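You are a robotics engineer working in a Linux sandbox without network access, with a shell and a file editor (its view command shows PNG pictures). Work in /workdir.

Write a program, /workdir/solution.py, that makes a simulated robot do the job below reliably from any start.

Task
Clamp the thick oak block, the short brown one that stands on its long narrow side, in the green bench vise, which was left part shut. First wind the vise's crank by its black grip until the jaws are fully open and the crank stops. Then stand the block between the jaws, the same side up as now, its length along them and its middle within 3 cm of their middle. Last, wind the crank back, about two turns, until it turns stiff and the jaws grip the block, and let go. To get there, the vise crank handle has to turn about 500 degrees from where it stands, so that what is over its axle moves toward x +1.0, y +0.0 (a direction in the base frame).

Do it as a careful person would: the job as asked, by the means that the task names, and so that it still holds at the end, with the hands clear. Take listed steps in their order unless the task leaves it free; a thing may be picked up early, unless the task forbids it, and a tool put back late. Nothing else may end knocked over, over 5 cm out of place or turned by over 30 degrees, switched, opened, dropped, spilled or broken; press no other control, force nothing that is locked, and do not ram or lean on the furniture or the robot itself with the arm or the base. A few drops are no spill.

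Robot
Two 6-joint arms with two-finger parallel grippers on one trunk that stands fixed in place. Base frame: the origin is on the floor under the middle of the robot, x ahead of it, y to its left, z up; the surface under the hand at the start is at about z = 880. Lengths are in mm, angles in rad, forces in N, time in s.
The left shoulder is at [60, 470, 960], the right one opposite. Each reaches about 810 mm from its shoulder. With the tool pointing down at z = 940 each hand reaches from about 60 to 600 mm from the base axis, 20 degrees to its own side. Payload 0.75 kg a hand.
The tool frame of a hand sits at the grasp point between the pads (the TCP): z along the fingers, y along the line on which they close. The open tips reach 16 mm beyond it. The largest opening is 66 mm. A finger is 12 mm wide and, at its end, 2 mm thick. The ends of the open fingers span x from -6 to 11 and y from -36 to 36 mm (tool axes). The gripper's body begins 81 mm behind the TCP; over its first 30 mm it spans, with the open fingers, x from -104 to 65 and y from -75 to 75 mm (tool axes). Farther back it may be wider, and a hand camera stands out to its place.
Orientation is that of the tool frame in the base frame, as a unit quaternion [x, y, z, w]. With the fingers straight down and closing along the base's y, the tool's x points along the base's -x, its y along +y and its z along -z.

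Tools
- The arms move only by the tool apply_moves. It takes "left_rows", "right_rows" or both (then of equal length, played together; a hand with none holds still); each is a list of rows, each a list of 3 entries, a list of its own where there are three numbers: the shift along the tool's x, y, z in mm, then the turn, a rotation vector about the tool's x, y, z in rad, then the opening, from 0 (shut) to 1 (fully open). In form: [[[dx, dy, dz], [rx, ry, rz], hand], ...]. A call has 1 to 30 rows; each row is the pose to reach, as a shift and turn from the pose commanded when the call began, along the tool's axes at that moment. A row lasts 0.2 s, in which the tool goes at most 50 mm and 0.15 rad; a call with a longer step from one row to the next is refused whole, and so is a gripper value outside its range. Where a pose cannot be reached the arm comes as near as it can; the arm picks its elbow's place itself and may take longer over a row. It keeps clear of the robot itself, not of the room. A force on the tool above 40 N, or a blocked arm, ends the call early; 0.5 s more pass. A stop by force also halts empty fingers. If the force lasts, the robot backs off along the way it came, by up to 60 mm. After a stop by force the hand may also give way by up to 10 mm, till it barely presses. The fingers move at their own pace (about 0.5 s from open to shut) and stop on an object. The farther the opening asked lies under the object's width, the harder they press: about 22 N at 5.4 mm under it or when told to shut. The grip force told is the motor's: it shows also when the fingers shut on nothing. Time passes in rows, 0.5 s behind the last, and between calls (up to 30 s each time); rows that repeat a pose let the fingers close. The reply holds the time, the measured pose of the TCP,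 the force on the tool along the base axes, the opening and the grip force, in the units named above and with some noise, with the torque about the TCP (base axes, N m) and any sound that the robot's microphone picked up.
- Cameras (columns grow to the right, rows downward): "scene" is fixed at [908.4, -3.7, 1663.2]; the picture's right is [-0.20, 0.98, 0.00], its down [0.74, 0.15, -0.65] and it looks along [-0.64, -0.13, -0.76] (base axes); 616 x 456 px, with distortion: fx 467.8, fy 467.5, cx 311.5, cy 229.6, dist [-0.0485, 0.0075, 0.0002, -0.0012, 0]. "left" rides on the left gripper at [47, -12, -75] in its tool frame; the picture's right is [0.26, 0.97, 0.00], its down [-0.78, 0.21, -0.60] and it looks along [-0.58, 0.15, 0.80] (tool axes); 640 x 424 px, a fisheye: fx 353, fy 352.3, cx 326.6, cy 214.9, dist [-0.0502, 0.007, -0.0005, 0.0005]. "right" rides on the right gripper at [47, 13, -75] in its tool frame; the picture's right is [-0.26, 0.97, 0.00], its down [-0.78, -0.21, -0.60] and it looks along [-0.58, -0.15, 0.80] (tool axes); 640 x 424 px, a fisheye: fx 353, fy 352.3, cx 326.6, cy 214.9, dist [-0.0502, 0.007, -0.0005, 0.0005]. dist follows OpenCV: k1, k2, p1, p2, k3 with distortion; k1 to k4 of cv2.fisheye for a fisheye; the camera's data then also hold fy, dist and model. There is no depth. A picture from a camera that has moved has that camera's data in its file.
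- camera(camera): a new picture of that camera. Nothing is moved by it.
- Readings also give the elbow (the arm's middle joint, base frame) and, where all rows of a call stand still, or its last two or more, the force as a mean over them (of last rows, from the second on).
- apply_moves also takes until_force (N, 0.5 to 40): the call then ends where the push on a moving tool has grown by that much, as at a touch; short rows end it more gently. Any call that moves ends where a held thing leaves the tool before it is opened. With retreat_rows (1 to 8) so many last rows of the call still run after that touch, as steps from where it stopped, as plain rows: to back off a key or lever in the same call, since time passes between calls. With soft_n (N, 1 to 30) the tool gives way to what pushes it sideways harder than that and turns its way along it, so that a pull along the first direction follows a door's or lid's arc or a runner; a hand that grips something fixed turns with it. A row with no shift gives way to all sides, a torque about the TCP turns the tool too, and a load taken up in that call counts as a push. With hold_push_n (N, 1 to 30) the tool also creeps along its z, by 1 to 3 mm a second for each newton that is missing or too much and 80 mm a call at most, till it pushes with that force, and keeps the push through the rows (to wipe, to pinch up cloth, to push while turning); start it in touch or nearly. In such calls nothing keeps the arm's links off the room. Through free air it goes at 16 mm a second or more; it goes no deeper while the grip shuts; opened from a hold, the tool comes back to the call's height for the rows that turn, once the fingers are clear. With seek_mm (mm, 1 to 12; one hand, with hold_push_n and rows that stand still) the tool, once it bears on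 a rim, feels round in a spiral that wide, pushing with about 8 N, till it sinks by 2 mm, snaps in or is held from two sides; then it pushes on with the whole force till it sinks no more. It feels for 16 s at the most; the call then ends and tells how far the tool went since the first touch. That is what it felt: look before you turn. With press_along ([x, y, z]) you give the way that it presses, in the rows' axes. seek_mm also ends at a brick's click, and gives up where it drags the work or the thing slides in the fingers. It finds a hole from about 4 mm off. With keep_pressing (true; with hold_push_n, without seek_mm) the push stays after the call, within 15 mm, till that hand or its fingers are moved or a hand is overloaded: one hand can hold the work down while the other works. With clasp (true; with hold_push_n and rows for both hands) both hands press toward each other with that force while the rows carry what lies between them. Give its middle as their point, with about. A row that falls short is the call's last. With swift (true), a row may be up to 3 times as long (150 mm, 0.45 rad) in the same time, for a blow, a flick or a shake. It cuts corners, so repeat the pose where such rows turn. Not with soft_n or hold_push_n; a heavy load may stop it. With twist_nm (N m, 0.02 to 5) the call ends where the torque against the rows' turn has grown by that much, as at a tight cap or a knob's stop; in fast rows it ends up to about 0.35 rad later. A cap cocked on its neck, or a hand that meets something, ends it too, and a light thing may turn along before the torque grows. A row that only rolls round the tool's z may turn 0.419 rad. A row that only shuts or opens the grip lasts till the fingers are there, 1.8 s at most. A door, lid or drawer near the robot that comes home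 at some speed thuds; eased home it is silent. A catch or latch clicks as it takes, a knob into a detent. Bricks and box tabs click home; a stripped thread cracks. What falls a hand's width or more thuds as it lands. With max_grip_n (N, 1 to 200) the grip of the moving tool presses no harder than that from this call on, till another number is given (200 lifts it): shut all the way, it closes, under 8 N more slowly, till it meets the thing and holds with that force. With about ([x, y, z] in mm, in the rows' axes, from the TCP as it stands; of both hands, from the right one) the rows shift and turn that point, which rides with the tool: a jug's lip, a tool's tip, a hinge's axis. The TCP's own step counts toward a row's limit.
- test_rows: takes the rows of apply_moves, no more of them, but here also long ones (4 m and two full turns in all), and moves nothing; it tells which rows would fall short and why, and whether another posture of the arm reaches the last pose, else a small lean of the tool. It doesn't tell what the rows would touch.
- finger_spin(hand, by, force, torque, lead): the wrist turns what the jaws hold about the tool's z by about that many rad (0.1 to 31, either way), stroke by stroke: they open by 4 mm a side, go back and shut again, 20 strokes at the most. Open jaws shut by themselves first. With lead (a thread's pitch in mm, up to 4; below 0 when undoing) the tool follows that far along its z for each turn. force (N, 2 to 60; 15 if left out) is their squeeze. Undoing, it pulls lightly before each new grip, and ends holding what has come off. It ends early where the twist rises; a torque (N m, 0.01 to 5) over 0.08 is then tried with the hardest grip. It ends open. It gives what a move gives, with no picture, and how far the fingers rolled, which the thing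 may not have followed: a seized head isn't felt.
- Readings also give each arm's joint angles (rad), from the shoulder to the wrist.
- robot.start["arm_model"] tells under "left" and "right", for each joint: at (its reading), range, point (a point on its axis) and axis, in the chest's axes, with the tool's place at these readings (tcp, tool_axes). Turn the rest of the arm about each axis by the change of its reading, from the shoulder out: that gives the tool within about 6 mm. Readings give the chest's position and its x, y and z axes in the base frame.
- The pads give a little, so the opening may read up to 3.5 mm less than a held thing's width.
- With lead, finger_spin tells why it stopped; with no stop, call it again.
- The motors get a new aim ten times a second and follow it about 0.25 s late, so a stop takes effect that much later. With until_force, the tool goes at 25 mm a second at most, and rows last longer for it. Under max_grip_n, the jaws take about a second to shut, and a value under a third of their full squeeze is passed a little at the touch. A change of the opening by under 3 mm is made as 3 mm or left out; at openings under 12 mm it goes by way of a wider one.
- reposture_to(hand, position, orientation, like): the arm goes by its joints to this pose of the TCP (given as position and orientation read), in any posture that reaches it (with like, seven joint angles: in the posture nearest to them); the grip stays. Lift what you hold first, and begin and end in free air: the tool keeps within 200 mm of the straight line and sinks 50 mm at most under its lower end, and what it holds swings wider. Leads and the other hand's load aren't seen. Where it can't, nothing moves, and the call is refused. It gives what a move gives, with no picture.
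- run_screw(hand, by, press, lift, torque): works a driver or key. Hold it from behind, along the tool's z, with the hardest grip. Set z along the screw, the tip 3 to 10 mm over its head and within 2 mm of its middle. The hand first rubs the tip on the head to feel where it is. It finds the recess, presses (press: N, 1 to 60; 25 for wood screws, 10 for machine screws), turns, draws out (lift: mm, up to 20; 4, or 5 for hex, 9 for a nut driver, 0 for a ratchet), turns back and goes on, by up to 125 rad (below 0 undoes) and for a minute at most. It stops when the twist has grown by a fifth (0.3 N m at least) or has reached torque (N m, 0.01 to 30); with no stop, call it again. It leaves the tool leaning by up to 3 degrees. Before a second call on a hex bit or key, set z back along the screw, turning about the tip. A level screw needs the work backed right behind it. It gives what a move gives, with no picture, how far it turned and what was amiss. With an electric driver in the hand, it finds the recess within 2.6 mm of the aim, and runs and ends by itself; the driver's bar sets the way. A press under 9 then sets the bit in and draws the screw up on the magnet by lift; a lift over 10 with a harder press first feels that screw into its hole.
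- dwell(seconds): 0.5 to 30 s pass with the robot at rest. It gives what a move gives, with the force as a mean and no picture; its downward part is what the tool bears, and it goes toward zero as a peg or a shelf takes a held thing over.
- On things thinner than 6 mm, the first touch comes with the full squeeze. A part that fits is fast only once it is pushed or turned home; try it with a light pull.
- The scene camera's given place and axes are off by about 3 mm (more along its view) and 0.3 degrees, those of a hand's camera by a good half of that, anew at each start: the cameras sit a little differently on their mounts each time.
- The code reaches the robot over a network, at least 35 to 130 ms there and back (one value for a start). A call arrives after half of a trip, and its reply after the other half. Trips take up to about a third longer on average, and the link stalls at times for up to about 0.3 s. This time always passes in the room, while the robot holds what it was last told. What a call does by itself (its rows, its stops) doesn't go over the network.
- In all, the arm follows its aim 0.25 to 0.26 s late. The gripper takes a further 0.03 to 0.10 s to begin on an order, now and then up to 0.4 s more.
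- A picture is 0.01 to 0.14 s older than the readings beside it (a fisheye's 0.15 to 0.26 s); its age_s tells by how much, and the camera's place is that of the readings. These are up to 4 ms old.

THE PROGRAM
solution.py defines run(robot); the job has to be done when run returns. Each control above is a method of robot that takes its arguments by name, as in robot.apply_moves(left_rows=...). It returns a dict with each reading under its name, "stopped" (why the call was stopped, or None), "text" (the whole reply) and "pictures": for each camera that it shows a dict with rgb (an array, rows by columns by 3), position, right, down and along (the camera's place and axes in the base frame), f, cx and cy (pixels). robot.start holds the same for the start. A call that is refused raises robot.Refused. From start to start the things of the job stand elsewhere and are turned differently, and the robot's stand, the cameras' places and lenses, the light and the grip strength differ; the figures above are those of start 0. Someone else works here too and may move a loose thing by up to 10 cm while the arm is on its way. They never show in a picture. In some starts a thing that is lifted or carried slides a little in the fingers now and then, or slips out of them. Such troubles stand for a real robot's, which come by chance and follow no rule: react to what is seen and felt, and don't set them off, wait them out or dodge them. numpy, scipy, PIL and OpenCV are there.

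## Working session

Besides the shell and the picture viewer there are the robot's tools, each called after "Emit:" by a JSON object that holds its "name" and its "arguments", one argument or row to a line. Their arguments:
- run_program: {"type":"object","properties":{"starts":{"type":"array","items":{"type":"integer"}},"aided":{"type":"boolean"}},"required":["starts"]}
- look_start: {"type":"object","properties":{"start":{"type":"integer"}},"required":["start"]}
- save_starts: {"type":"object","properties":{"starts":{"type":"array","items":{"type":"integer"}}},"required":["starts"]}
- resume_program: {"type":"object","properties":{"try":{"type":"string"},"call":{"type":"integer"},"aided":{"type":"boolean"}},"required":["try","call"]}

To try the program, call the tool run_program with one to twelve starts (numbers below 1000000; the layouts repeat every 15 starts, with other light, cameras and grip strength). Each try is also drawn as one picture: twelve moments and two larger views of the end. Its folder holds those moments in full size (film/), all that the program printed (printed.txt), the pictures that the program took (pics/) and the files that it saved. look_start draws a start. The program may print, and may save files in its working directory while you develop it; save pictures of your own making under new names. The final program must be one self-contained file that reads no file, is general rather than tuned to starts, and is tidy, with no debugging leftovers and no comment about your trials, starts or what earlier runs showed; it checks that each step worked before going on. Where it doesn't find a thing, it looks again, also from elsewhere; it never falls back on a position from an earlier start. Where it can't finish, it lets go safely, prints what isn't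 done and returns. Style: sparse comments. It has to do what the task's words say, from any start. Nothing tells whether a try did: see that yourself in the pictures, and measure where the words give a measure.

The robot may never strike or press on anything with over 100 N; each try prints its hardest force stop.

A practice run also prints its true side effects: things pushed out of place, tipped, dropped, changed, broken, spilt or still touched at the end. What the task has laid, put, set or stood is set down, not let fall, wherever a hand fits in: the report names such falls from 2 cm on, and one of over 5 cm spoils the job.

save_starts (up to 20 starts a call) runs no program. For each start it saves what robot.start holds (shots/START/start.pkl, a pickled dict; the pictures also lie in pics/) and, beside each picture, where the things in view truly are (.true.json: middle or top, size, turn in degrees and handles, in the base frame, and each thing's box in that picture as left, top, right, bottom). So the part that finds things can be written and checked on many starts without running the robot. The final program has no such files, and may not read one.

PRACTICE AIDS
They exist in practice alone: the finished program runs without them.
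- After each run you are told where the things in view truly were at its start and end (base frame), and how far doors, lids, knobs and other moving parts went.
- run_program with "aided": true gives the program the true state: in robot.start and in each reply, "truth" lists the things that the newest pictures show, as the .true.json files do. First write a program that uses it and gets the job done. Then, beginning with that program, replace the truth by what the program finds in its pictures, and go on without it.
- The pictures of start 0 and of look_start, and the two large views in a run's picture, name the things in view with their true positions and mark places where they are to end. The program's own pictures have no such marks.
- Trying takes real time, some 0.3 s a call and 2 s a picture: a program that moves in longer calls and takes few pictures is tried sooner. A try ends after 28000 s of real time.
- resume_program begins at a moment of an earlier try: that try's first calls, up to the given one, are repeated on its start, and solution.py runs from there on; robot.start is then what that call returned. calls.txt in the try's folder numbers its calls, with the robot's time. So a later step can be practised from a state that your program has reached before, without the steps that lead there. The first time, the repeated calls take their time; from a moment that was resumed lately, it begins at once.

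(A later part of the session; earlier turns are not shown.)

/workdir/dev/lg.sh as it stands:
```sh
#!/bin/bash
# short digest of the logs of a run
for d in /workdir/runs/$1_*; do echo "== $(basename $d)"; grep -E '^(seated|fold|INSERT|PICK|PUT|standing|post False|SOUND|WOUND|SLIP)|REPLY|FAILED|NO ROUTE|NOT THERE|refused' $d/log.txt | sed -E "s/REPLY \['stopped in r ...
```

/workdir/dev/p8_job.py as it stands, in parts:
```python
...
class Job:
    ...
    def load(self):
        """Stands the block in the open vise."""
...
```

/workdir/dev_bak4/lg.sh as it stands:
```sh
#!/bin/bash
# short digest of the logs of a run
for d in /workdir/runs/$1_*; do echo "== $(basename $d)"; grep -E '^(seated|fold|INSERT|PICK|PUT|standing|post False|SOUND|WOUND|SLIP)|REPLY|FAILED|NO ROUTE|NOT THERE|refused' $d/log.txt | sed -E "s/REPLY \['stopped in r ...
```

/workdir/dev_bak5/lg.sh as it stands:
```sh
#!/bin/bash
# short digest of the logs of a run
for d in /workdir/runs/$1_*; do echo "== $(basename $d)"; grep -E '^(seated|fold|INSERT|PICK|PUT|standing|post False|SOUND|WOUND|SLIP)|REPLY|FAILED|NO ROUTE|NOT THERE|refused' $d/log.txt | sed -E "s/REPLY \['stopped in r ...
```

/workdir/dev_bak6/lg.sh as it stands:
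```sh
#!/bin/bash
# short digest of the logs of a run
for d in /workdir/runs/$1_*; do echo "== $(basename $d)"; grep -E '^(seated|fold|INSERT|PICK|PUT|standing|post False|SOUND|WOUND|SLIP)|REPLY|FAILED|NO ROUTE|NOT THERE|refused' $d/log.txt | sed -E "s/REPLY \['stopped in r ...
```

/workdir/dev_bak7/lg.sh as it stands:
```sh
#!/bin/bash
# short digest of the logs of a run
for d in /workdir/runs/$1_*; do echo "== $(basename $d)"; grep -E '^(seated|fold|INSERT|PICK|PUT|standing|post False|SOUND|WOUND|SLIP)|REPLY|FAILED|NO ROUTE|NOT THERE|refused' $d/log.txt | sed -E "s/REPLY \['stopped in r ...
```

Emit:
{"name": "run_program", "arguments": {
  "starts": [80,81,82,83,84,85,86,87,88,89,90,91]
}}

```text
start 80: the program ran to its end; ended at 562 s after 330 calls; force stops 2, the hardest at 40 N; side effects: none; picture: runs/054_start80/film.png
truly, at the start (base frame, mm): vise crank handle middle [358.0, -109.0, 925.0], turned to 500.0 degrees (shut 0.0, open 2880.0); oak corner block middle [674.0, -245.0, 922.0], turned 0.0 degrees; vise jaws top [370.0, -253.0, 960.0], turned 180.0 degrees; vise sliding jaw middle [370.0, -225.0, 960.0], slid to 8.3 (shut 0.0, open 48.0); wood glue bottle middle [370.0, -720.0, 962.0], turned 160.0 degrees; cedar shim middle [670.0, -410.0, 883.0], turned -2.0 degrees; cedar shim middle [670.0, -460.0, 883.0], turned 3.0 degrees; countertop sample middle [650.0, -630.0, 940.0], turned 180.0 degrees
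truly, at the end (base frame, mm): vise crank handle middle [364.0, -113.0, 958.0], turned to 739.1 degrees (shut 0.0, open 2880.0); oak corner block middle [372.0, -251.0, 1003.0], turned 0.0 degrees; vise sliding jaw middle [370.0, -229.0, 960.0], slid to 12.3 (shut 0.0, open 48.0); wood glue bottle middle [370.0, -720.0, 962.0], turned 160.0 degrees
truly, parts that move: vise crank handle turns from 0 (shut) to 2880 (open) degrees: 500 at the start, -0 to 739.1 on the way, 739.1 at the end; vise sliding jaw slides from 0 (shut) to 48 (open) mm: 8.3 at the start, 0 to 12.3 on the way, 12.3 at the end
The block is clamped in the vise.

start 81: the program ran to its end; ended at 519 s after 294 calls; force stops 0; side effects: none; picture: runs/054_start81/film.png
truly, at the start (base frame, mm): vise crank handle middle [358.0, -59.0, 925.0], turned to 500.0 degrees (shut 0.0, open 2880.0); oak corner block middle [673.0, -257.0, 922.0], turned 0.0 degrees; vise jaws top [370.0, -203.0, 960.0], turned 180.0 degrees; vise sliding jaw middle [370.0, -175.0, 960.0], slid to 8.3 (shut 0.0, open 48.0)
truly, at the end (base frame, mm): vise crank handle middle [363.0, -63.0, 958.0], turned to 741.3 degrees (shut 0.0, open 2880.0); oak corner block middle [371.0, -201.0, 1003.0], turned 0.0 degrees; wood glue bottle middle [370.0, -670.0, 962.0], turned 160.0 degrees; vise sliding jaw middle [370.0, -179.0, 960.0], slid to 12.4 (shut 0.0, open 48.0); masking tape roll middle [310.0, -810.0, 898.0], turned 0.0 degrees
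truly, parts that move: vise crank handle turns from 0 (shut) to 2880 (open) degrees: 500 at the start, -0 to 741.3 on the way, 741.3 at the end; vise sliding jaw slides from 0 (shut) to 48 (open) mm: 8.3 at the start, 0 to 12.4 on the way, 12.4 at the end
The block is clamped in the vise.

start 82: the program ran to its end; ended at 527 s after 303 calls; force stops 0; side effects: none; picture: runs/054_start82/film.png
truly, at the start (base frame, mm): vise crank handle middle [358.0, -59.0, 925.0], turned to 500.0 degrees (shut 0.0, open 2880.0); oak corner block middle [602.0, -231.0, 922.0], turned 0.0 degrees; vise jaws top [370.0, -203.0, 960.0], turned 180.0 degrees; vise sliding jaw middle [370.0, -175.0, 960.0], slid to 8.3 (shut 0.0, open 48.0)
truly, at the end (base frame, mm): vise crank handle middle [363.0, -63.0, 958.0], turned to 741.2 degrees (shut 0.0, open 2880.0); oak corner block middle [370.0, -201.0, 1003.0], turned 0.0 degrees; wood glue bottle middle [370.0, -670.0, 962.0], turned 160.0 degrees; vise sliding jaw middle [370.0, -179.0, 960.0], slid to 12.4 (shut 0.0, open 48.0); masking tape roll middle [310.0, -810.0, 898.0], turned 0.0 degrees
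truly, parts that move: vise crank handle turns from 0 (shut) to 2880 (open) degrees: 500 at the start, -0 to 741.2 on the way, 741.2 at the end; vise sliding jaw slides from 0 (shut) to 48 (open) mm: 8.3 at the start, 0 to 12.4 on the way, 12.4 at the end
The block is clamped in the vise.

start 83: the program ran to its end; ended at 548 s after 333 calls; force stops 6, the hardest at 40 N; side effects: none; picture: runs/054_start83/film.png
truly, at the start (base frame, mm): vise crank handle middle [358.0, -159.0, 925.0], turned to 500.0 degrees (shut 0.0, open 2880.0); oak corner block middle [534.0, -333.0, 922.0], turned 0.0 degrees; vise jaws top [370.0, -303.0, 960.0], turned 180.0 degrees; vise sliding jaw middle [370.0, -275.0, 960.0], slid to 8.3 (shut 0.0, open 48.0)
truly, at the end (base frame, mm): vise crank handle middle [364.0, -163.0, 958.0], turned to 739.7 degrees (shut 0.0, open 2880.0); oak corner block middle [369.0, -301.0, 1003.0], turned 0.0 degrees; vise sliding jaw middle [370.0, -279.0, 960.0], slid to 12.3 (shut 0.0, open 48.0); wood glue bottle middle [370.0, -770.0, 962.0], turned 160.0 degrees
truly, parts that move: vise crank handle turns from 0 (shut) to 2880 (open) degrees: 500 at the start, -0 to 739.7 on the way, 739.7 at the end; vise sliding jaw slides from 0 (shut) to 48 (open) mm: 8.3 at the start, 0 to 12.3 on the way, 12.3 at the end
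The block is clamped in the vise.

start 84: the program ran to its end; ended at 484 s after 284 calls; force stops 1, the hardest at 40 N; side effects: none; picture: runs/054_start84/film.png
truly, at the start (base frame, mm): vise crank handle middle [358.0, -59.0, 925.0], turned to 500.0 degrees (shut 0.0, open 2880.0); oak corner block middle [638.0, -211.0, 922.0], turned 0.0 degrees; vise jaws top [370.0, -203.0, 960.0], turned 180.0 degrees; vise sliding jaw middle [370.0, -175.0, 960.0], slid to 8.3 (shut 0.0, open 48.0)
truly, at the end (base frame, mm): vise crank handle middle [363.0, -63.0, 958.0], turned to 740.0 degrees (shut 0.0, open 2880.0); oak corner block middle [370.0, -201.0, 1003.0], turned 0.0 degrees; wood glue bottle middle [370.0, -670.0, 962.0], turned 160.0 degrees; vise sliding jaw middle [370.0, -179.0, 960.0], slid to 12.3 (shut 0.0, open 48.0); masking tape roll middle [310.0, -810.0, 898.0], turned 0.0 degrees
truly, parts that move: vise crank handle turns from 0 (shut) to 2880 (open) degrees: 500 at the start, -0 to 740 on the way, 740 at the end; vise sliding jaw slides from 0 (shut) to 48 (open) mm: 8.3 at the start, 0 to 12.3 on the way, 12.3 at the end
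The block is clamped in the vise.

start 85: the program ran to its end; ended at 456 s after 277 calls; force stops 1, the hardest at 40 N; side effects: none; picture: runs/054_start85/film.png
truly, at the start (base frame, mm): vise crank handle middle [408.0, -9.0, 925.0], turned to 500.0 degrees (shut 0.0, open 2880.0); oak corner block middle [663.0, -176.0, 922.0], turned 0.0 degrees; vise jaws top [420.0, -153.0, 960.0], turned 180.0 degrees; vise sliding jaw middle [420.0, -125.0, 960.0], slid to 8.3 (shut 0.0, open 48.0)
truly, at the end (base frame, mm): vise crank handle middle [413.0, -13.0, 958.0], turned to 740.6 degrees (shut 0.0, open 2880.0); oak corner block middle [421.0, -151.0, 1003.0], turned 0.0 degrees; wood glue bottle middle [420.0, -620.0, 962.0], turned 160.0 degrees; masking tape roll middle [360.0, -760.0, 898.0], turned 0.0 degrees; vise sliding jaw middle [420.0, -129.0, 960.0], slid to 12.3 (shut 0.0, open 48.0)
truly, parts that move: vise crank handle turns from 0 (shut) to 2880 (open) degrees: 500 at the start, -0 to 740.6 on the way, 740.6 at the end; vise sliding jaw slides from 0 (shut) to 48 (open) mm: 8.3 at the start, 0 to 12.3 on the way, 12.3 at the end
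The block is clamped in the vise.

start 86: the program ran to its end; ended at 597 s after 354 calls; force stops 0; side effects: none; picture: runs/054_start86/film.png
truly, at the start (base frame, mm): vise crank handle middle [295.0, 211.0, 925.0], turned to 500.0 degrees (shut 0.0, open 2880.0); oak corner block middle [602.0, 257.0, 922.0], turned 45.0 degrees; vise sliding jaw middle [385.0, 138.0, 960.0], slid to 8.3 (shut 0.0, open 48.0)
truly, at the end (base frame, mm): vise crank handle middle [301.0, 212.0, 958.0], turned to 742.1 degrees (shut 0.0, open 2880.0); oak corner block middle [404.0, 119.0, 1003.0], turned 45.0 degrees; vise sliding jaw middle [388.0, 135.0, 960.0], slid to 12.4 (shut 0.0, open 48.0)
truly, parts that move: vise crank handle turns from 0 (shut) to 2880 (open) degrees: 500 at the start, -0 to 742.1 on the way, 742.1 at the end; vise sliding jaw slides from 0 (shut) to 48 (open) mm: 8.3 at the start, 0 to 12.4 on the way, 12.4 at the end
The block is clamped in the vise.

start 87: the program ran to its end; ended at 491 s after 298 calls; force stops 3, the hardest at 40 N; side effects: none; picture: runs/054_start87/film.png
truly, at the start (base frame, mm): vise crank handle middle [408.0, -59.0, 925.0], turned to 500.0 degrees (shut 0.0, open 2880.0); oak corner block middle [664.0, -274.0, 922.0], turned 0.0 degrees; vise jaws top [420.0, -203.0, 960.0], turned 180.0 degrees; vise sliding jaw middle [420.0, -175.0, 960.0], slid to 8.3 (shut 0.0, open 48.0)
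truly, at the end (base frame, mm): vise crank handle middle [413.0, -63.0, 958.0], turned to 741.6 degrees (shut 0.0, open 2880.0); oak corner block middle [415.0, -201.0, 1003.0], turned 0.0 degrees; wood glue bottle middle [420.0, -670.0, 962.0], turned 160.0 degrees; vise sliding jaw middle [420.0, -179.0, 960.0], slid to 12.4 (shut 0.0, open 48.0)
truly, parts that move: vise crank handle turns from 0 (shut) to 2880 (open) degrees: 500 at the start, -0 to 741.6 on the way, 741.6 at the end; vise sliding jaw slides from 0 (shut) to 48 (open) mm: 8.3 at the start, 0 to 12.4 on the way, 12.4 at the end
The block is clamped in the vise.

start 88: the program ran to its end; ended at 419 s after 277 calls; force stops 0; side effects: vise block tipped; picture: runs/054_start88/film.png
truly, at the start (base frame, mm): vise crank handle middle [358.0, -59.0, 925.0], turned to 500.0 degrees (shut 0.0, open 2880.0); oak corner block middle [714.0, -218.0, 922.0], turned 0.0 degrees; vise jaws top [370.0, -203.0, 960.0], turned 180.0 degrees; vise sliding jaw middle [370.0, -175.0, 960.0], slid to 8.3 (shut 0.0, open 48.0)
truly, at the end (base frame, mm): vise crank handle middle [370.0, -51.0, 959.0], turned to 0.0 degrees (shut 0.0, open 2880.0); oak corner block middle [712.0, -277.0, 899.0], turned 6.0 degrees; vise jaws top [370.0, -195.0, 960.0], turned 180.0 degrees; wood glue bottle middle [370.0, -670.0, 962.0], turned 160.0 degrees; vise sliding jaw middle [370.0, -167.0, 960.0], slid to -0.0 (shut 0.0, open 48.0); masking tape roll middle [310.0, -810.0, 898.0], turned 0.0 degrees
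truly, parts that move: vise crank handle turns from 0 (shut) to 2880 (open) degrees: 500 at the start, -0 to 500.6 on the way, 0 at the end; vise sliding jaw slides from 0 (shut) to 48 (open) mm: 8.3 at the start, 0 to 8.3 on the way, -0 at the end
Not done: the block has fallen over and could not be stood up again

start 89: the program ran to its end; ended at 471 s after 284 calls; force stops 0; side effects: none; picture: runs/054_start89/film.png
truly, at the start (base frame, mm): vise crank handle middle [366.0, 211.0, 925.0], turned to 500.0 degrees (shut 0.0, open 2880.0); oak corner block middle [668.0, 282.0, 922.0], turned 45.0 degrees; vise jaws top [476.0, 118.0, 960.0], turned -135.0 degrees; vise sliding jaw middle [456.0, 138.0, 960.0], slid to 8.3 (shut 0.0, open 48.0)
truly, at the end (base frame, mm): vise crank handle middle [372.0, 212.0, 958.0], turned to 741.8 degrees (shut 0.0, open 2880.0); oak corner block middle [473.0, 118.0, 1003.0], turned 45.0 degrees; vise jaws top [479.0, 115.0, 960.0], turned -135.0 degrees; vise sliding jaw middle [459.0, 135.0, 960.0], slid to 12.4 (shut 0.0, open 48.0)
truly, parts that move: vise crank handle turns from 0 (shut) to 2880 (open) degrees: 500 at the start, -0 to 742.2 on the way, 741.8 at the end; vise sliding jaw slides from 0 (shut) to 48 (open) mm: 8.3 at the start, 0 to 12.4 on the way, 12.4 at the end
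The block is clamped in the vise.

start 90: the program ran to its end; ended at 494 s after 299 calls; force stops 0; side effects: none; picture: runs/054_start90/film.png
truly, at the start (base frame, mm): vise crank handle middle [358.0, -59.0, 925.0], turned to 500.0 degrees (shut 0.0, open 2880.0); oak corner block middle [605.0, -222.0, 922.0], turned 0.0 degrees; vise jaws top [370.0, -203.0, 960.0], turned 180.0 degrees; vise sliding jaw middle [370.0, -175.0, 960.0], slid to 8.3 (shut 0.0, open 48.0)
truly, at the end (base frame, mm): vise crank handle middle [363.0, -63.0, 958.0], turned to 740.5 degrees (shut 0.0, open 2880.0); oak corner block middle [367.0, -201.0, 1003.0], turned 0.0 degrees; wood glue bottle middle [370.0, -670.0, 962.0], turned 160.0 degrees; vise sliding jaw middle [370.0, -179.0, 960.0], slid to 12.3 (shut 0.0, open 48.0); masking tape roll middle [310.0, -810.0, 898.0], turned 0.0 degrees
truly, parts that move: vise crank handle turns from 0 (shut) to 2880 (open) degrees: 500 at the start, -0 to 740.5 on the way, 740.5 at the end; vise sliding jaw slides from 0 (shut) to 48 (open) mm: 8.3 at the start, 0 to 12.3 on the way, 12.3 at the end
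The block is clamped in the vise.

start 91: the program ran to its end; ended at 479 s after 285 calls; force stops 0; side effects: none; picture: runs/054_start91/film.png
truly, at the start (base frame, mm): vise crank handle middle [295.0, 211.0, 925.0], turned to 500.0 degrees (shut 0.0, open 2880.0); oak corner block middle [670.0, 298.0, 922.0], turned 45.0 degrees; vise sliding jaw middle [385.0, 138.0, 960.0], slid to 8.3 (shut 0.0, open 48.0)
truly, at the end (base frame, mm): vise crank handle middle [301.0, 212.0, 958.0], turned to 742.6 degrees (shut 0.0, open 2880.0); oak corner block middle [404.0, 119.0, 1003.0], turned 45.0 degrees; vise sliding jaw middle [388.0, 135.0, 960.0], slid to 12.4 (shut 0.0, open 48.0)
truly, parts that move: vise crank handle turns from 0 (shut) to 2880 (open) degrees: 500 at the start, -0 to 742.6 on the way, 742.6 at the end; vise sliding jaw slides from 0 (shut) to 48 (open) mm: 8.3 at the start, 0 to 12.4 on the way, 12.4 at the end
The block is clamped in the vise.
```

```bash
cd /workdir/runs; grep -n "WOUND" 054_start88/log.txt; sed -n '/WOUND/,$p' 054_start88/log.txt | grep -v -E "align" | cut -c1-190 | head -150
```

```text
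56:WOUND -0.16
WOUND -0.16
reposture [ 0.3 -0.1  1.8 -0.8  0.2  0.6] [ 0.3 -0.   1.8 -0.8  0.2  0.6] None
  cand 8 scene c 1.98 m 0.56 n 59 [ 715.5 -222.1  922.3] -179.94 true None
  cand 8 scene c 1.84 m 0.56 n 59 [ 715.3 -222.2  922.4] 0.29 true None
  cand 8 scene c 0.56 m 0.30 n 40 [ 314.1 -498.9  921.6] 163.78 true None
plan merit,side,tilt,turn,lean,share,ease,gap 0.74 right 55.0 1.57 0 0.2 0.4 25 2.47
  block 9 right s 34.9 m 0.41 c 1.40 n 122 wood 1.00 [ 719.5 -214.4  925. ] [ -2.7  -1.  178.9] true None None
  block 10 right s 19.8 m 0.32 c 0.26 n 111 wood 0.97 [ 730.1 -210.4  935.2] [  10.9    4.9 -179.2] true None None
  reach off right [ 2.7 -2.4 -2.3] lead [-1.1  2.7  8.1]
  block 11 right s 18.3 m 0.30 c 0.11 n 102 wood 0.97 [ 737.7 -211.8  936.8] [ -9.8  -4.9 179.5] true None None
  reach off right [-1.4  0.8 10.7] lead [ -2.   -4.4 -35.1]
PICK FAILED 66.0
  reach off right [ -0.1   0.  -30.1] lead [ -1.9  -4.4 -35. ]
  reach off right [ -0.1   0.  -60.1] lead [ -1.9  -4.4 -35. ]
  cand 12 scene c 0.82 m 0.39 n 55 [ 715.6 -270.9  922.5] 4.59 true None
  cand 12 scene c 0.55 m 0.24 n 50 [ 716.7 -273.7  922.6] 176.6 true None
  cand 12 scene c 0.50 m 0.31 n 46 [ 629.1 -308.2  923.2] 94.28 true None
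  cand 12 scene c 1.63 m 0.61 n 50 [ 715.8 -278.2  897.7] 4.54 true None
  cand 12 scene c 1.45 m 0.68 n 40 [ 715.7 -278.7  898.1] -176.28 true None
  cand 12 scene c 1.32 m 0.42 n 52 [ 714.2 -273.7  899.7] 10.25 true None
plan merit,side,tilt,turn,lean,share,ease,gap 0.29 right -32 20 40 0.0 0.25 24.43
  block 13 right s 40.7 m 0.49 c 2.01 n 113 wood 1.00 [ 719.1 -270.4  901.2] [89.8  1.   3.8] true None None
  block 14 right s 40.2 m 0.43 c 0.99 n 136 wood 1.00 [ 700.7 -267.5  904.8] [90.3  3.2  3.2] true None None
  reach off right [-0.4  2.3  3.9] lead [ 0.9 -0.5 11. ]
  down [ 677.  -229.6  924.6] lead [ -8.7  -4.5 -49.9] F [ 6.7  4.3 23.4] block None None None
  draw [ 676.9 -227.1  924.4] lead [ -9.3   2.  -49.7] F [-17.2 -13.3  19.8] block None None None
  draw [ 668.2 -218.9  886.4] lead [ -2.1   2.5 -12.2] F [-20.  -14.8   6. ] block None None None
  draw [ 669.1 -217.4  886.6] lead [ -3.8   9.7 -12.4] F [-20.7 -18.2   6.9] block None None None
  draw [ 670.2 -212.5  886.8] lead [ -5.7  13.7 -12.6] F [-20.8 -19.3   7.8] block None None None
  draw [ 670.7 -204.8  886.7] lead [ -6.9  15.  -12.5] F [-18.8 -19.2   6.9] block None None None
  draw [ 671.2 -196.4  887. ] lead [ -8.1  15.5 -12.8] F [-19.2 -20.5   7.5] block None None None
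  off [ 661.6 -167.4  921.9] lead [0.  1.7 1.1] F [-24.7 -19.2  -2.4] block None None None
  end [ 649.9 -174.5 1013.8] lead [-0.7 -3.1 21.8] F [-5.2 -3.1 -8. ] block None None None
  cand 16 scene c 0.80 m 0.39 n 56 [ 714.2 -271.2  922.7] 5.4 true None
  cand 16 scene c 0.66 m 0.24 n 49 [ 715.  -274.7  923.1] 175.69 true None
  cand 16 scene c 0.53 m 0.27 n 64 [ 578.9 -329.9  922.5] 7.88 true None
  cand 16 scene c 1.43 m 0.68 n 41 [ 714.1 -278.5  897.5] 5.09 true None
  cand 16 scene c 1.26 m 0.41 n 52 [ 713.1 -274.1  899.4] 10.41 true None
  cand 16 scene c 1.04 m 0.43 n 42 [ 713.6 -275.1  898.1] -179.95 true None
plan merit,side,tilt,turn,lean,share,ease,gap 0.29 right -32 20 40 0.0 0.28 24.43
  block 17 right s 42.8 m 0.50 c 2.08 n 114 wood 1.00 [ 717.3 -270.8  901.8] [89.1  1.2  4.2] true None None
  block 18 right s 40.0 m 0.43 c 0.98 n 137 wood 1.00 [ 699.9 -267.8  903.6] [90.1  3.5  4.2] true None None
  block 19 right s 44.0 m 0.38 c 0.76 n 172 wood 1.00 [ 701.3 -267.2  905.8] [90.3  4.6  2.4] true None None
  down [ 679.7 -231.6  924.5] lead [ -8.7  -5.3 -54.8] F [ 6.   4.6 26.2] block None None None
  draw [ 679.8 -228.3  924.3] lead [ -9.6   0.2 -54.6] F [-20.3 -13.7  21.2] block None None None
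  draw [ 671.6 -220.8  886.6] lead [ -3.    1.4 -17.4] F [-17.1 -13.5   7.3] block None None None
  draw [ 672.5 -220.2  886.5] lead [ -4.9   9.6 -17.3] F [-24.6 -17.6  10.3] block None None None
  draw [ 673.5 -216.9  886.4] lead [ -6.7  15.1 -17.2] F [-22.4 -20.    9.1] block None None None
  draw [ 674.4 -210.6  886.3] lead [ -8.4  17.7 -17.1] F [-21.8 -20.6   7.4] block None None None
  draw [ 675.1 -203.7  886.5] lead [ -9.9  19.7 -17.3] F [-22.3 -23.    7.1] block None None None
  draw [ 675.4 -195.8  886.7] lead [-11.   20.8 -17.4] F [-20.3 -23.7   9. ] block None None None
  off [ 662.5 -161.   917.9] lead [0.3 1.2 0.1] F [-25.8 -20.5  -3.8] block None None None
  end [ 647.2 -172.9 1007.6] lead [-1.8 -2.5 22.3] F [12.2  9.  -1.3] block None None None
  cand 21 scene c 0.84 m 0.34 n 38 [ 669.2 -318.7  922.1] 98.25 true None
  cand 21 scene c 0.77 m 0.38 n 55 [ 714.2 -272.   922.9] 5.74 true None
  cand 21 scene c 0.70 m 0.26 n 50 [ 714.9 -276.   922.8] 178.6 true None
  cand 21 scene c 1.47 m 0.68 n 39 [ 714.7 -279.3  897.5] 5.55 true None
  cand 21 scene c 1.35 m 0.42 n 50 [ 713.7 -274.6  899.3] 11.15 true None
  cand 21 scene c 0.96 m 0.41 n 42 [ 713.4 -276.5  898.3] 179.72 true None
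plan merit,side,tilt,turn,lean,share,ease,gap 0.3 right -32 25 40 0.0 0.25 20.95
  block 22 right s 42.4 m 0.49 c 2.08 n 116 wood 1.00 [ 719.  -271.   902.7] [90.4  2.2  5.6] true None None
  block 23 right s 38.1 m 0.42 c 0.96 n 132 wood 1.00 [ 700.4 -268.1  902.8] [90.4  3.8  4.5] true None None
  block 24 right s 44.0 m 0.43 c 0.95 n 142 wood 1.00 [ 697.5 -268.1  904.6] [90.   3.6  4.7] true None None
  down [ 671.9 -233.9  924.3] lead [ -7.9  -2.4 -40.6] F [ 6.9  4.8 20.5] block None None None
  draw [ 663.7 -226.1  889.5] lead [-1.4 -1.5 -6.3] F [2.  0.8 2.6] block None None None
  draw [ 662.8 -224.1  886.5] lead [-1.5  5.3 -3.4] F [-17.8 -15.2   2.1] block None None None
  draw [ 661.4 -215.2  886.4] lead [-0.9  5.3 -3.3] F [-19.  -16.1   2.6] block None None None
  draw [ 661.1 -205.5  886.5] lead [-1.5  4.6 -3.4] F [-19.1 -16.3   0.9] block None None None
  draw [ 660.2 -196.6  886.5] lead [-1.5  4.8 -3.4] F [-19.8 -16.5   1.1] block None None None
  off [ 657.  -177.8  932. ] lead [0.1 0.9 0.1] F [-21.7 -17.9  -2.3] block None None None
  end [ 647.9 -183.9 1028.5] lead [-1.3 -2.9 22.2] F [18.9 14.9  3.1] block None None None
  cand 26 scene c 0.74 m 0.38 n 55 [ 714.4 -272.5  922.8] 5.95 true None
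  cand 26 scene c 0.66 m 0.33 n 41 [ 630.5 -326.9  922.2] 95.38 true None
  cand 26 scene c 0.61 m 0.24 n 49 [ 715.4 -276.7  922.8] 177.71 true None
  cand 26 scene c 1.47 m 0.70 n 38 [ 714.9 -279.8  897.4] 5.71 true None
  cand 26 scene c 1.36 m 0.43 n 50 [ 714.1 -275.3  899.2] 11.05 true None
  cand 26 scene c 0.95 m 0.41 n 42 [ 713.3 -276.7  898.6] 179.45 true None
plan merit,side,tilt,turn,lean,share,ease,gap 0.31 right -32 25 40 0.0 0.25 20.95
  block 27 right s 44.2 m 0.51 c 2.13 n 116 wood 1.00 [ 719.2 -271.3  901.6] [90.6  2.4  5.6] true None None
  block 28 right s 37.6 m 0.42 c 0.96 n 132 wood 1.00 [ 699.9 -269.3  903.7] [90.4  3.9  4.8] true None None
  reach off right [ 0.3 -0.5  2.1] lead [ 0.3 -1.8  1.7]
  down [ 676.3 -236.8  924.1] lead [ -9.9  -4.4 -54.9] F [ 4.7  4.2 24.8] block None None None
  draw [ 674.7 -229.1  923.5] lead [ -9.2  -3.1 -54.3] F [-17.1 -12.3  20.7] block None None None
  draw [ 667.4 -225.2  886. ] lead [ -3.6   1.6 -17.4] F [-16.4 -13.1   8.2] block None None None
  draw [ 667.8 -225.2  885.9] lead [ -5.   10.3 -17.3] F [-21.9 -17.6   9.4] block None None None
  draw [ 669.1 -222.2  886. ] lead [ -7.3  16.1 -17.4] F [-21.5 -20.2  10.7] block None None None
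  draw [ 670.1 -216.7  886.1] lead [ -9.2  19.5 -17.5] F [-20.  -20.6   9.9] block None None None
  draw [ 670.2 -209.9  886.5] lead [-10.2  21.6 -17.8] F [-19.1 -22.3   8.9] block None None None
  draw [ 670.  -201.4  886.3] lead [-10.9  22.  -17.6] F [-18.2 -21.7   9.2] block None None None
  off [ 657.  -165.3  917.1] lead [0.4 1.3 0.3] F [-24.2 -21.   -2.7] block None None None
  end [ 646.9 -171.7 1010.4] lead [-1.1 -2.8 23.2] F [ 5.3  4.4 -4. ] block None None None
  cand 30 scene c 0.73 m 0.38 n 55 [ 714.1 -273.1  922.9] 6.63 true None
  cand 30 scene c 0.67 m 0.34 n 40 [ 630.2 -326.3  922.3] 95.79 true None
  cand 30 scene c 0.54 m 0.25 n 36 [ 671.8 -320.1  922. ] 105.6 true None
  cand 30 scene c 1.47 m 0.70 n 38 [ 714.5 -280.7  898. ] 6.68 true None
  cand 30 scene c 1.31 m 0.68 n 38 [ 714.7 -280.5  897.3] 6.29 true None
  cand 30 scene c 0.95 m 0.40 n 42 [ 712.7 -277.4  898.7] 179.89 true None
```

View /workdir/runs/054_start88/film.png

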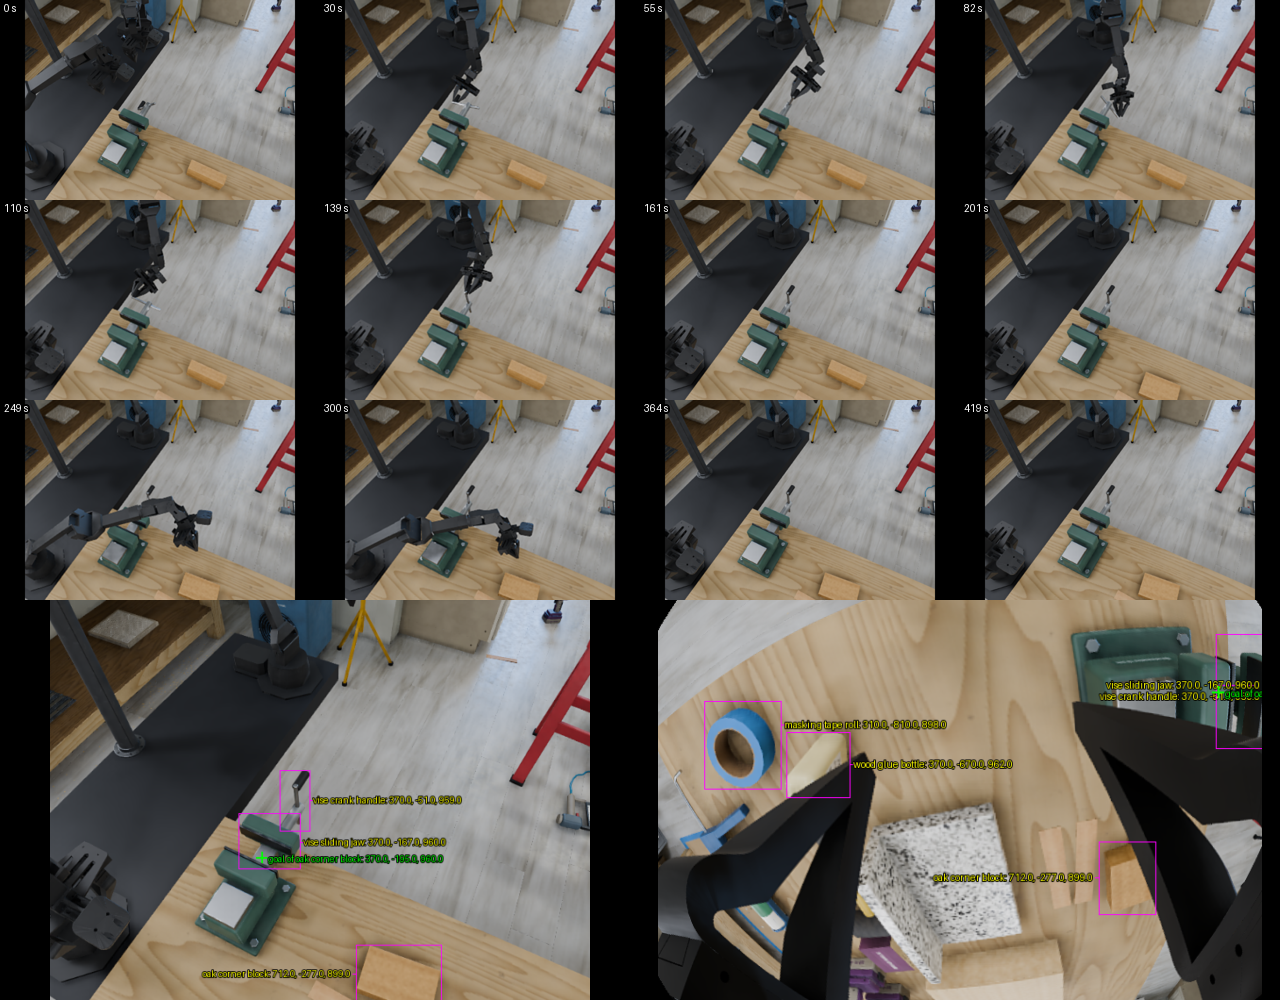

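```bash
cd /workdir/dev; ./lg.sh 054 | cut -c1-700; grep -c "dangling True" ../runs/054_*/log.txt
```

```text
== 054_start80
left STOP at 40 N |WOUND -0.28|PUT BACK 37.8|standing left 0.12 91 [-18.1  -0.   -0.2]|standing scene 0.05 30 [13.6 -2.6  0.2]|standing scene 0.15 40 [13.7 -4.4  0. ]|standing right 0.22 95 [-9.3  9.6 -3.5]|seated [2.2 0.4 0.5]|standing left 0.53 98 [-4.1  1.  -0.9]|left STOP at 40 N |WOUND 738.88|standing left 0.31 71 [-2.3  4.6  0.3]|standing scene 0.64 42 [-1.9  5.2  0.2]|
== 054_start81
WOUND -0.01|right STOPthe held thing left the tool; the commanded pose is now the measured one']|PUT BACK 0.0|standing left 0.14 114 [20.8 -1.5 -3.8]|standing scene 0.22 60 [-19.9   5.2  -0.4]|standing scene 0.21 59 [-20.    4.9  -0.4]|seated [ 0.9 -3.4  0.6]|standing left 0.45 105 [-0.6  5.1  0.4]|WOUND 741.02|standing left 0.34 70 [-0.9  1.7  0.2]|standing scene 0.55 65 [-2.   5.1 -1.6]|
== 054_start82
WOUND -0.15|seated [ 0.3 -0.3  0.2]|standing left 0.52 102 [-1.6  1.9 -1.1]|WOUND 741.49|standing left 0.6 58 [-1.3  6.3  1.8]|
== 054_start83
WOUND 0.1|seated [ 1.1 -2.5 -0.9]|standing left 0.53 120 [-1.7  3.  -1.4]|left STOP at 40 N |left STOP at 40 N |left STOP at 40 N |left STOP at 40 N |left STOP at 40 N |left STOP at 40 N |WOUND 739.0|standing left 0.38 71 [-0.9  1.7  0.4]|
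== 054_start84
  TAKE FAILED (80, (-0.3490658503988673)) 66.0|WOUND -0.29|seated [1.2 0.8 0.4]|standing left 0.39 107 [ 0.1 -0.1  0.1]|left STOP at 40 N |WOUND 740.0|standing left 0.4 64 [-1.3  4.5  1.7]|
== 054_start85
left STOP at 40 N |WOUND -0.23|seated [1.1 1.  0.3]|standing left 0.55 107 [-1.2 -0.4  0.2]|WOUND 740.03|standing left 0.4 69 [-2.8  1.3  0. ]|
== 054_start86
WOUND 0.96|left STOPthe held thing left the tool; the commanded pose is now the measured one']|fold [ 0.5  0.7  0.7 -0.4  1.6  1.2] [-26.   14.   67.6] [-6.3  4.3 -4.5]|PUT BACK 0.0|standing right 0.18 150 [ 9.8  4.2 -3.8]|standing scene 0.14 43 [-12.8  12.1  -3.4]|standing scene 0.25 39 [ 3.2 15.1 -4.8]|standing left 0.16 85 [7.6 2.1 1.7]|seated [ 0.4  1.9 -0.6]|standing right 0.56 135 [-1.4 -1.2 -0.4]|left NO ROUTE [ 1.7  0.1  2.  -0.8  1.5  1. ] [-0.   0.5  2.3  1.1  1.7 -1.3]|  TAKE FAILED (20, (1.5615139620399194)) 66.0|left NO ROUTE [ 1.7 -0.3  2.3 -0.8  1.2  1. ] [-0.   0.5  2.3  1.   1.6 -1.3]|  TAKE FAILED (20, (1.4461146120637838)) 65.7|left NO ROUTE [ 1.7 -0.3  2.3 -0.8  1.2  1. ]
== 054_start87
left STOP at 40 N |WOUND -0.27|seated [-4.  -4.5  3.6]|standing left 0.54 101 [ 3.6  5.2 -1.3]|left REPLY ["left hand out of reach, approached as far as the arm can: row 1 (row 1: the arm can't take that p|left STOP at 40 N |left STOP at 40 N |WOUND 741.54|standing left 0.47 60 [6.7 2.9 1.1]|
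== 054_start88
WOUND -0.16|PICK FAILED 66.0|
== 054_start89
WOUND 1.18|fold [ 0.6  0.7  0.8 -0.9  1.4  1.5] [-30.5  17.3  61.2] [ 7.5 -5.5  2.5]|seated [-3.3  1.4  3.1]|standing right 0.56 105 [ 0.1 -3.1 -0.4]|WOUND 741.59|standing left 0.52 83 [ 0.4  9.  -0.3]|
== 054_start90
  TAKE FAILED (80, (-0.09658095965677926)) 65.9|WOUND 0.21|seated [-1.9 -3.9  1.5]|standing left 0.51 127 [ 1.4  4.7 -0.8]|WOUND 739.58|standing left 0.63 54 [1.3 6.9 1.5]|
== 054_start91
WOUND -0.63|fold [ 0.5  0.8  0.9 -1.   1.3  1.5] [-17.1   8.1  25.3] [ 23.3 -14.3  -1.3]|seated [ 1.4  1.6 -0.8]|standing right 0.53 105 [-1.2 -0.2 -0.9]|WOUND 742.23|standing left 0.47 99 [-1.1  9.  -0.7]|
../runs/054_start80/log.txt:1
../runs/054_start81/log.txt:0
../runs/054_start82/log.txt:0
../runs/054_start83/log.txt:0
../runs/054_start84/log.txt:0
../runs/054_start85/log.txt:0
../runs/054_start86/log.txt:0
../runs/054_start87/log.txt:0
../runs/054_start88/log.txt:0
../runs/054_start89/log.txt:0
../runs/054_start90/log.txt:0
../runs/054_start91/log.txt:0
```

```bash
cd /workdir/runs/054_start88; ls o0* | head -20; python3 -c "
import cv2,numpy as np,pickle
ims=[cv2.imread(f'o{n:03d}_right.jpg') for n in (9,10,11,14)]
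cv2.imwrite('/workdir/pics/m.png',np.vstack([np.hstack(ims[:2]),np.hstack(ims[2:])]))
np.set_printoptions(precision=1,suppress=True)
for r in pickle.load(open('rec.pkl','rb')):
    if 165<r['clock']<200: print(round(r['clock'],1),r['side'],r['pose'][0],r['aim'][0]-r['pose'][0],r['w'],r['stopped'],r['f'])
"
```

```text
o001_left.jpg
o002_left.jpg
o003_left.jpg
o004_left.jpg
o005_left.jpg
o006_left.jpg
o007_left.jpg
o008_scene.jpg
o009_right.jpg
o010_right.jpg
o011_right.jpg
o012_scene.jpg
o013_right.jpg
o014_right.jpg
o016_scene.jpg
o017_right.jpg
o018_right.jpg
o019_right.jpg
o021_scene.jpg
o022_right.jpg
169.6 right [ 563.2 -254.8 1051.4] [ 1.3  2.  -0.5] 66.0 None [-24.1 -12.1 -11.7]
173.3 right [ 719.3 -216.6 1028.9] [-0.8  1.7 -3.4] 66.0 None [1.5 1.8 6. ]
174.8 right [ 717.5 -214.   985.2] [-0.7  1.3  4.7] 66.0 None [11.   6.2  5. ]
175.8 right [ 717.9 -214.3  990.1] [-0.1  0.7  8.2] 66.0 None [-18.5 -11.4  -4.3]
176.8 right [ 718.  -214.1  991.6] [ 0.2 -0.2 11.5] 66.0 None [-16.7  -9.7  -5.4]
178.8 right [ 726.1 -209.3  989.1] [-0.4 -3.1 25.9] 66.0 None [23.4 14.8 -1.6]
180.0 right [ 725.8 -213.4 1007. ] [-1.4 -2.7 27.9] 66.0 None [25.3 15.4 -0.5]
180.9 right [ 726.1 -213.6 1007.1] [-1.6 -1.5 24.3] 66.0 None [24.1 13.6 -0.8]
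181.9 right [ 725.5 -213.1 1006.5] [-0.8 -0.7 16.7] 66.0 None [ 3.9  2.9 -1.3]
182.9 right [ 725.8 -213.4 1008.9] [-0.6  1.4  7.4] 66.0 None [-18.8 -11.4  -3.5]
183.8 right [ 724.2 -209.4 1006.1] [ 0.1  2.1 -0.4] 66.0 None [-5.8 -4.   3.7]
184.8 right [ 724.1 -208.1 1000.9] [ 1.6 -2.4  1.4] 66.0 None [-20.4 -10.9  -1.4]
185.8 right [ 728.2 -218.1 1000.5] [ 1.3 -1.   4.9] 66.0 None [-7.  -2.6  1. ]
186.7 right [ 728.5 -214.8 1001.1] [-1.1  2.7  8.1] 66.0 None [1.4 0.7 0.7]
188.6 right [ 732.7 -212.7  992.1] [0.2 1.6 2.1] 66.0 None [-23.5 -12.8  -1.2]
189.6 right [ 733.1 -212.1  985.9] [ 1.  -0.1  2.2] 66.0 None [-20.8 -11.6  -1. ]
190.8 right [ 735.4 -212.6  983.5] [-0.5 -1.1 -9.2] 66.0 None [11.7  8.  11.9]
191.9 right [ 735.3 -212.9  983.4] [ -1.7  -3.1 -20.6] 66.0 None [15.8 10.8 14.5]
193.1 right [ 732.5 -212.9  982.7] [ -2.   -4.4 -35.1] 66.0 None [16.1 10.7 18. ]
194.5 right [ 732.4 -212.9  982.6] [ -1.9  -4.4 -35. ] 66.0 None [14.1  9.1 17.7]
195.8 right [ 732.2 -212.9  982.6] [ -1.7  -4.4 -35. ] 66.0 None [12.   7.9 18.4]
```

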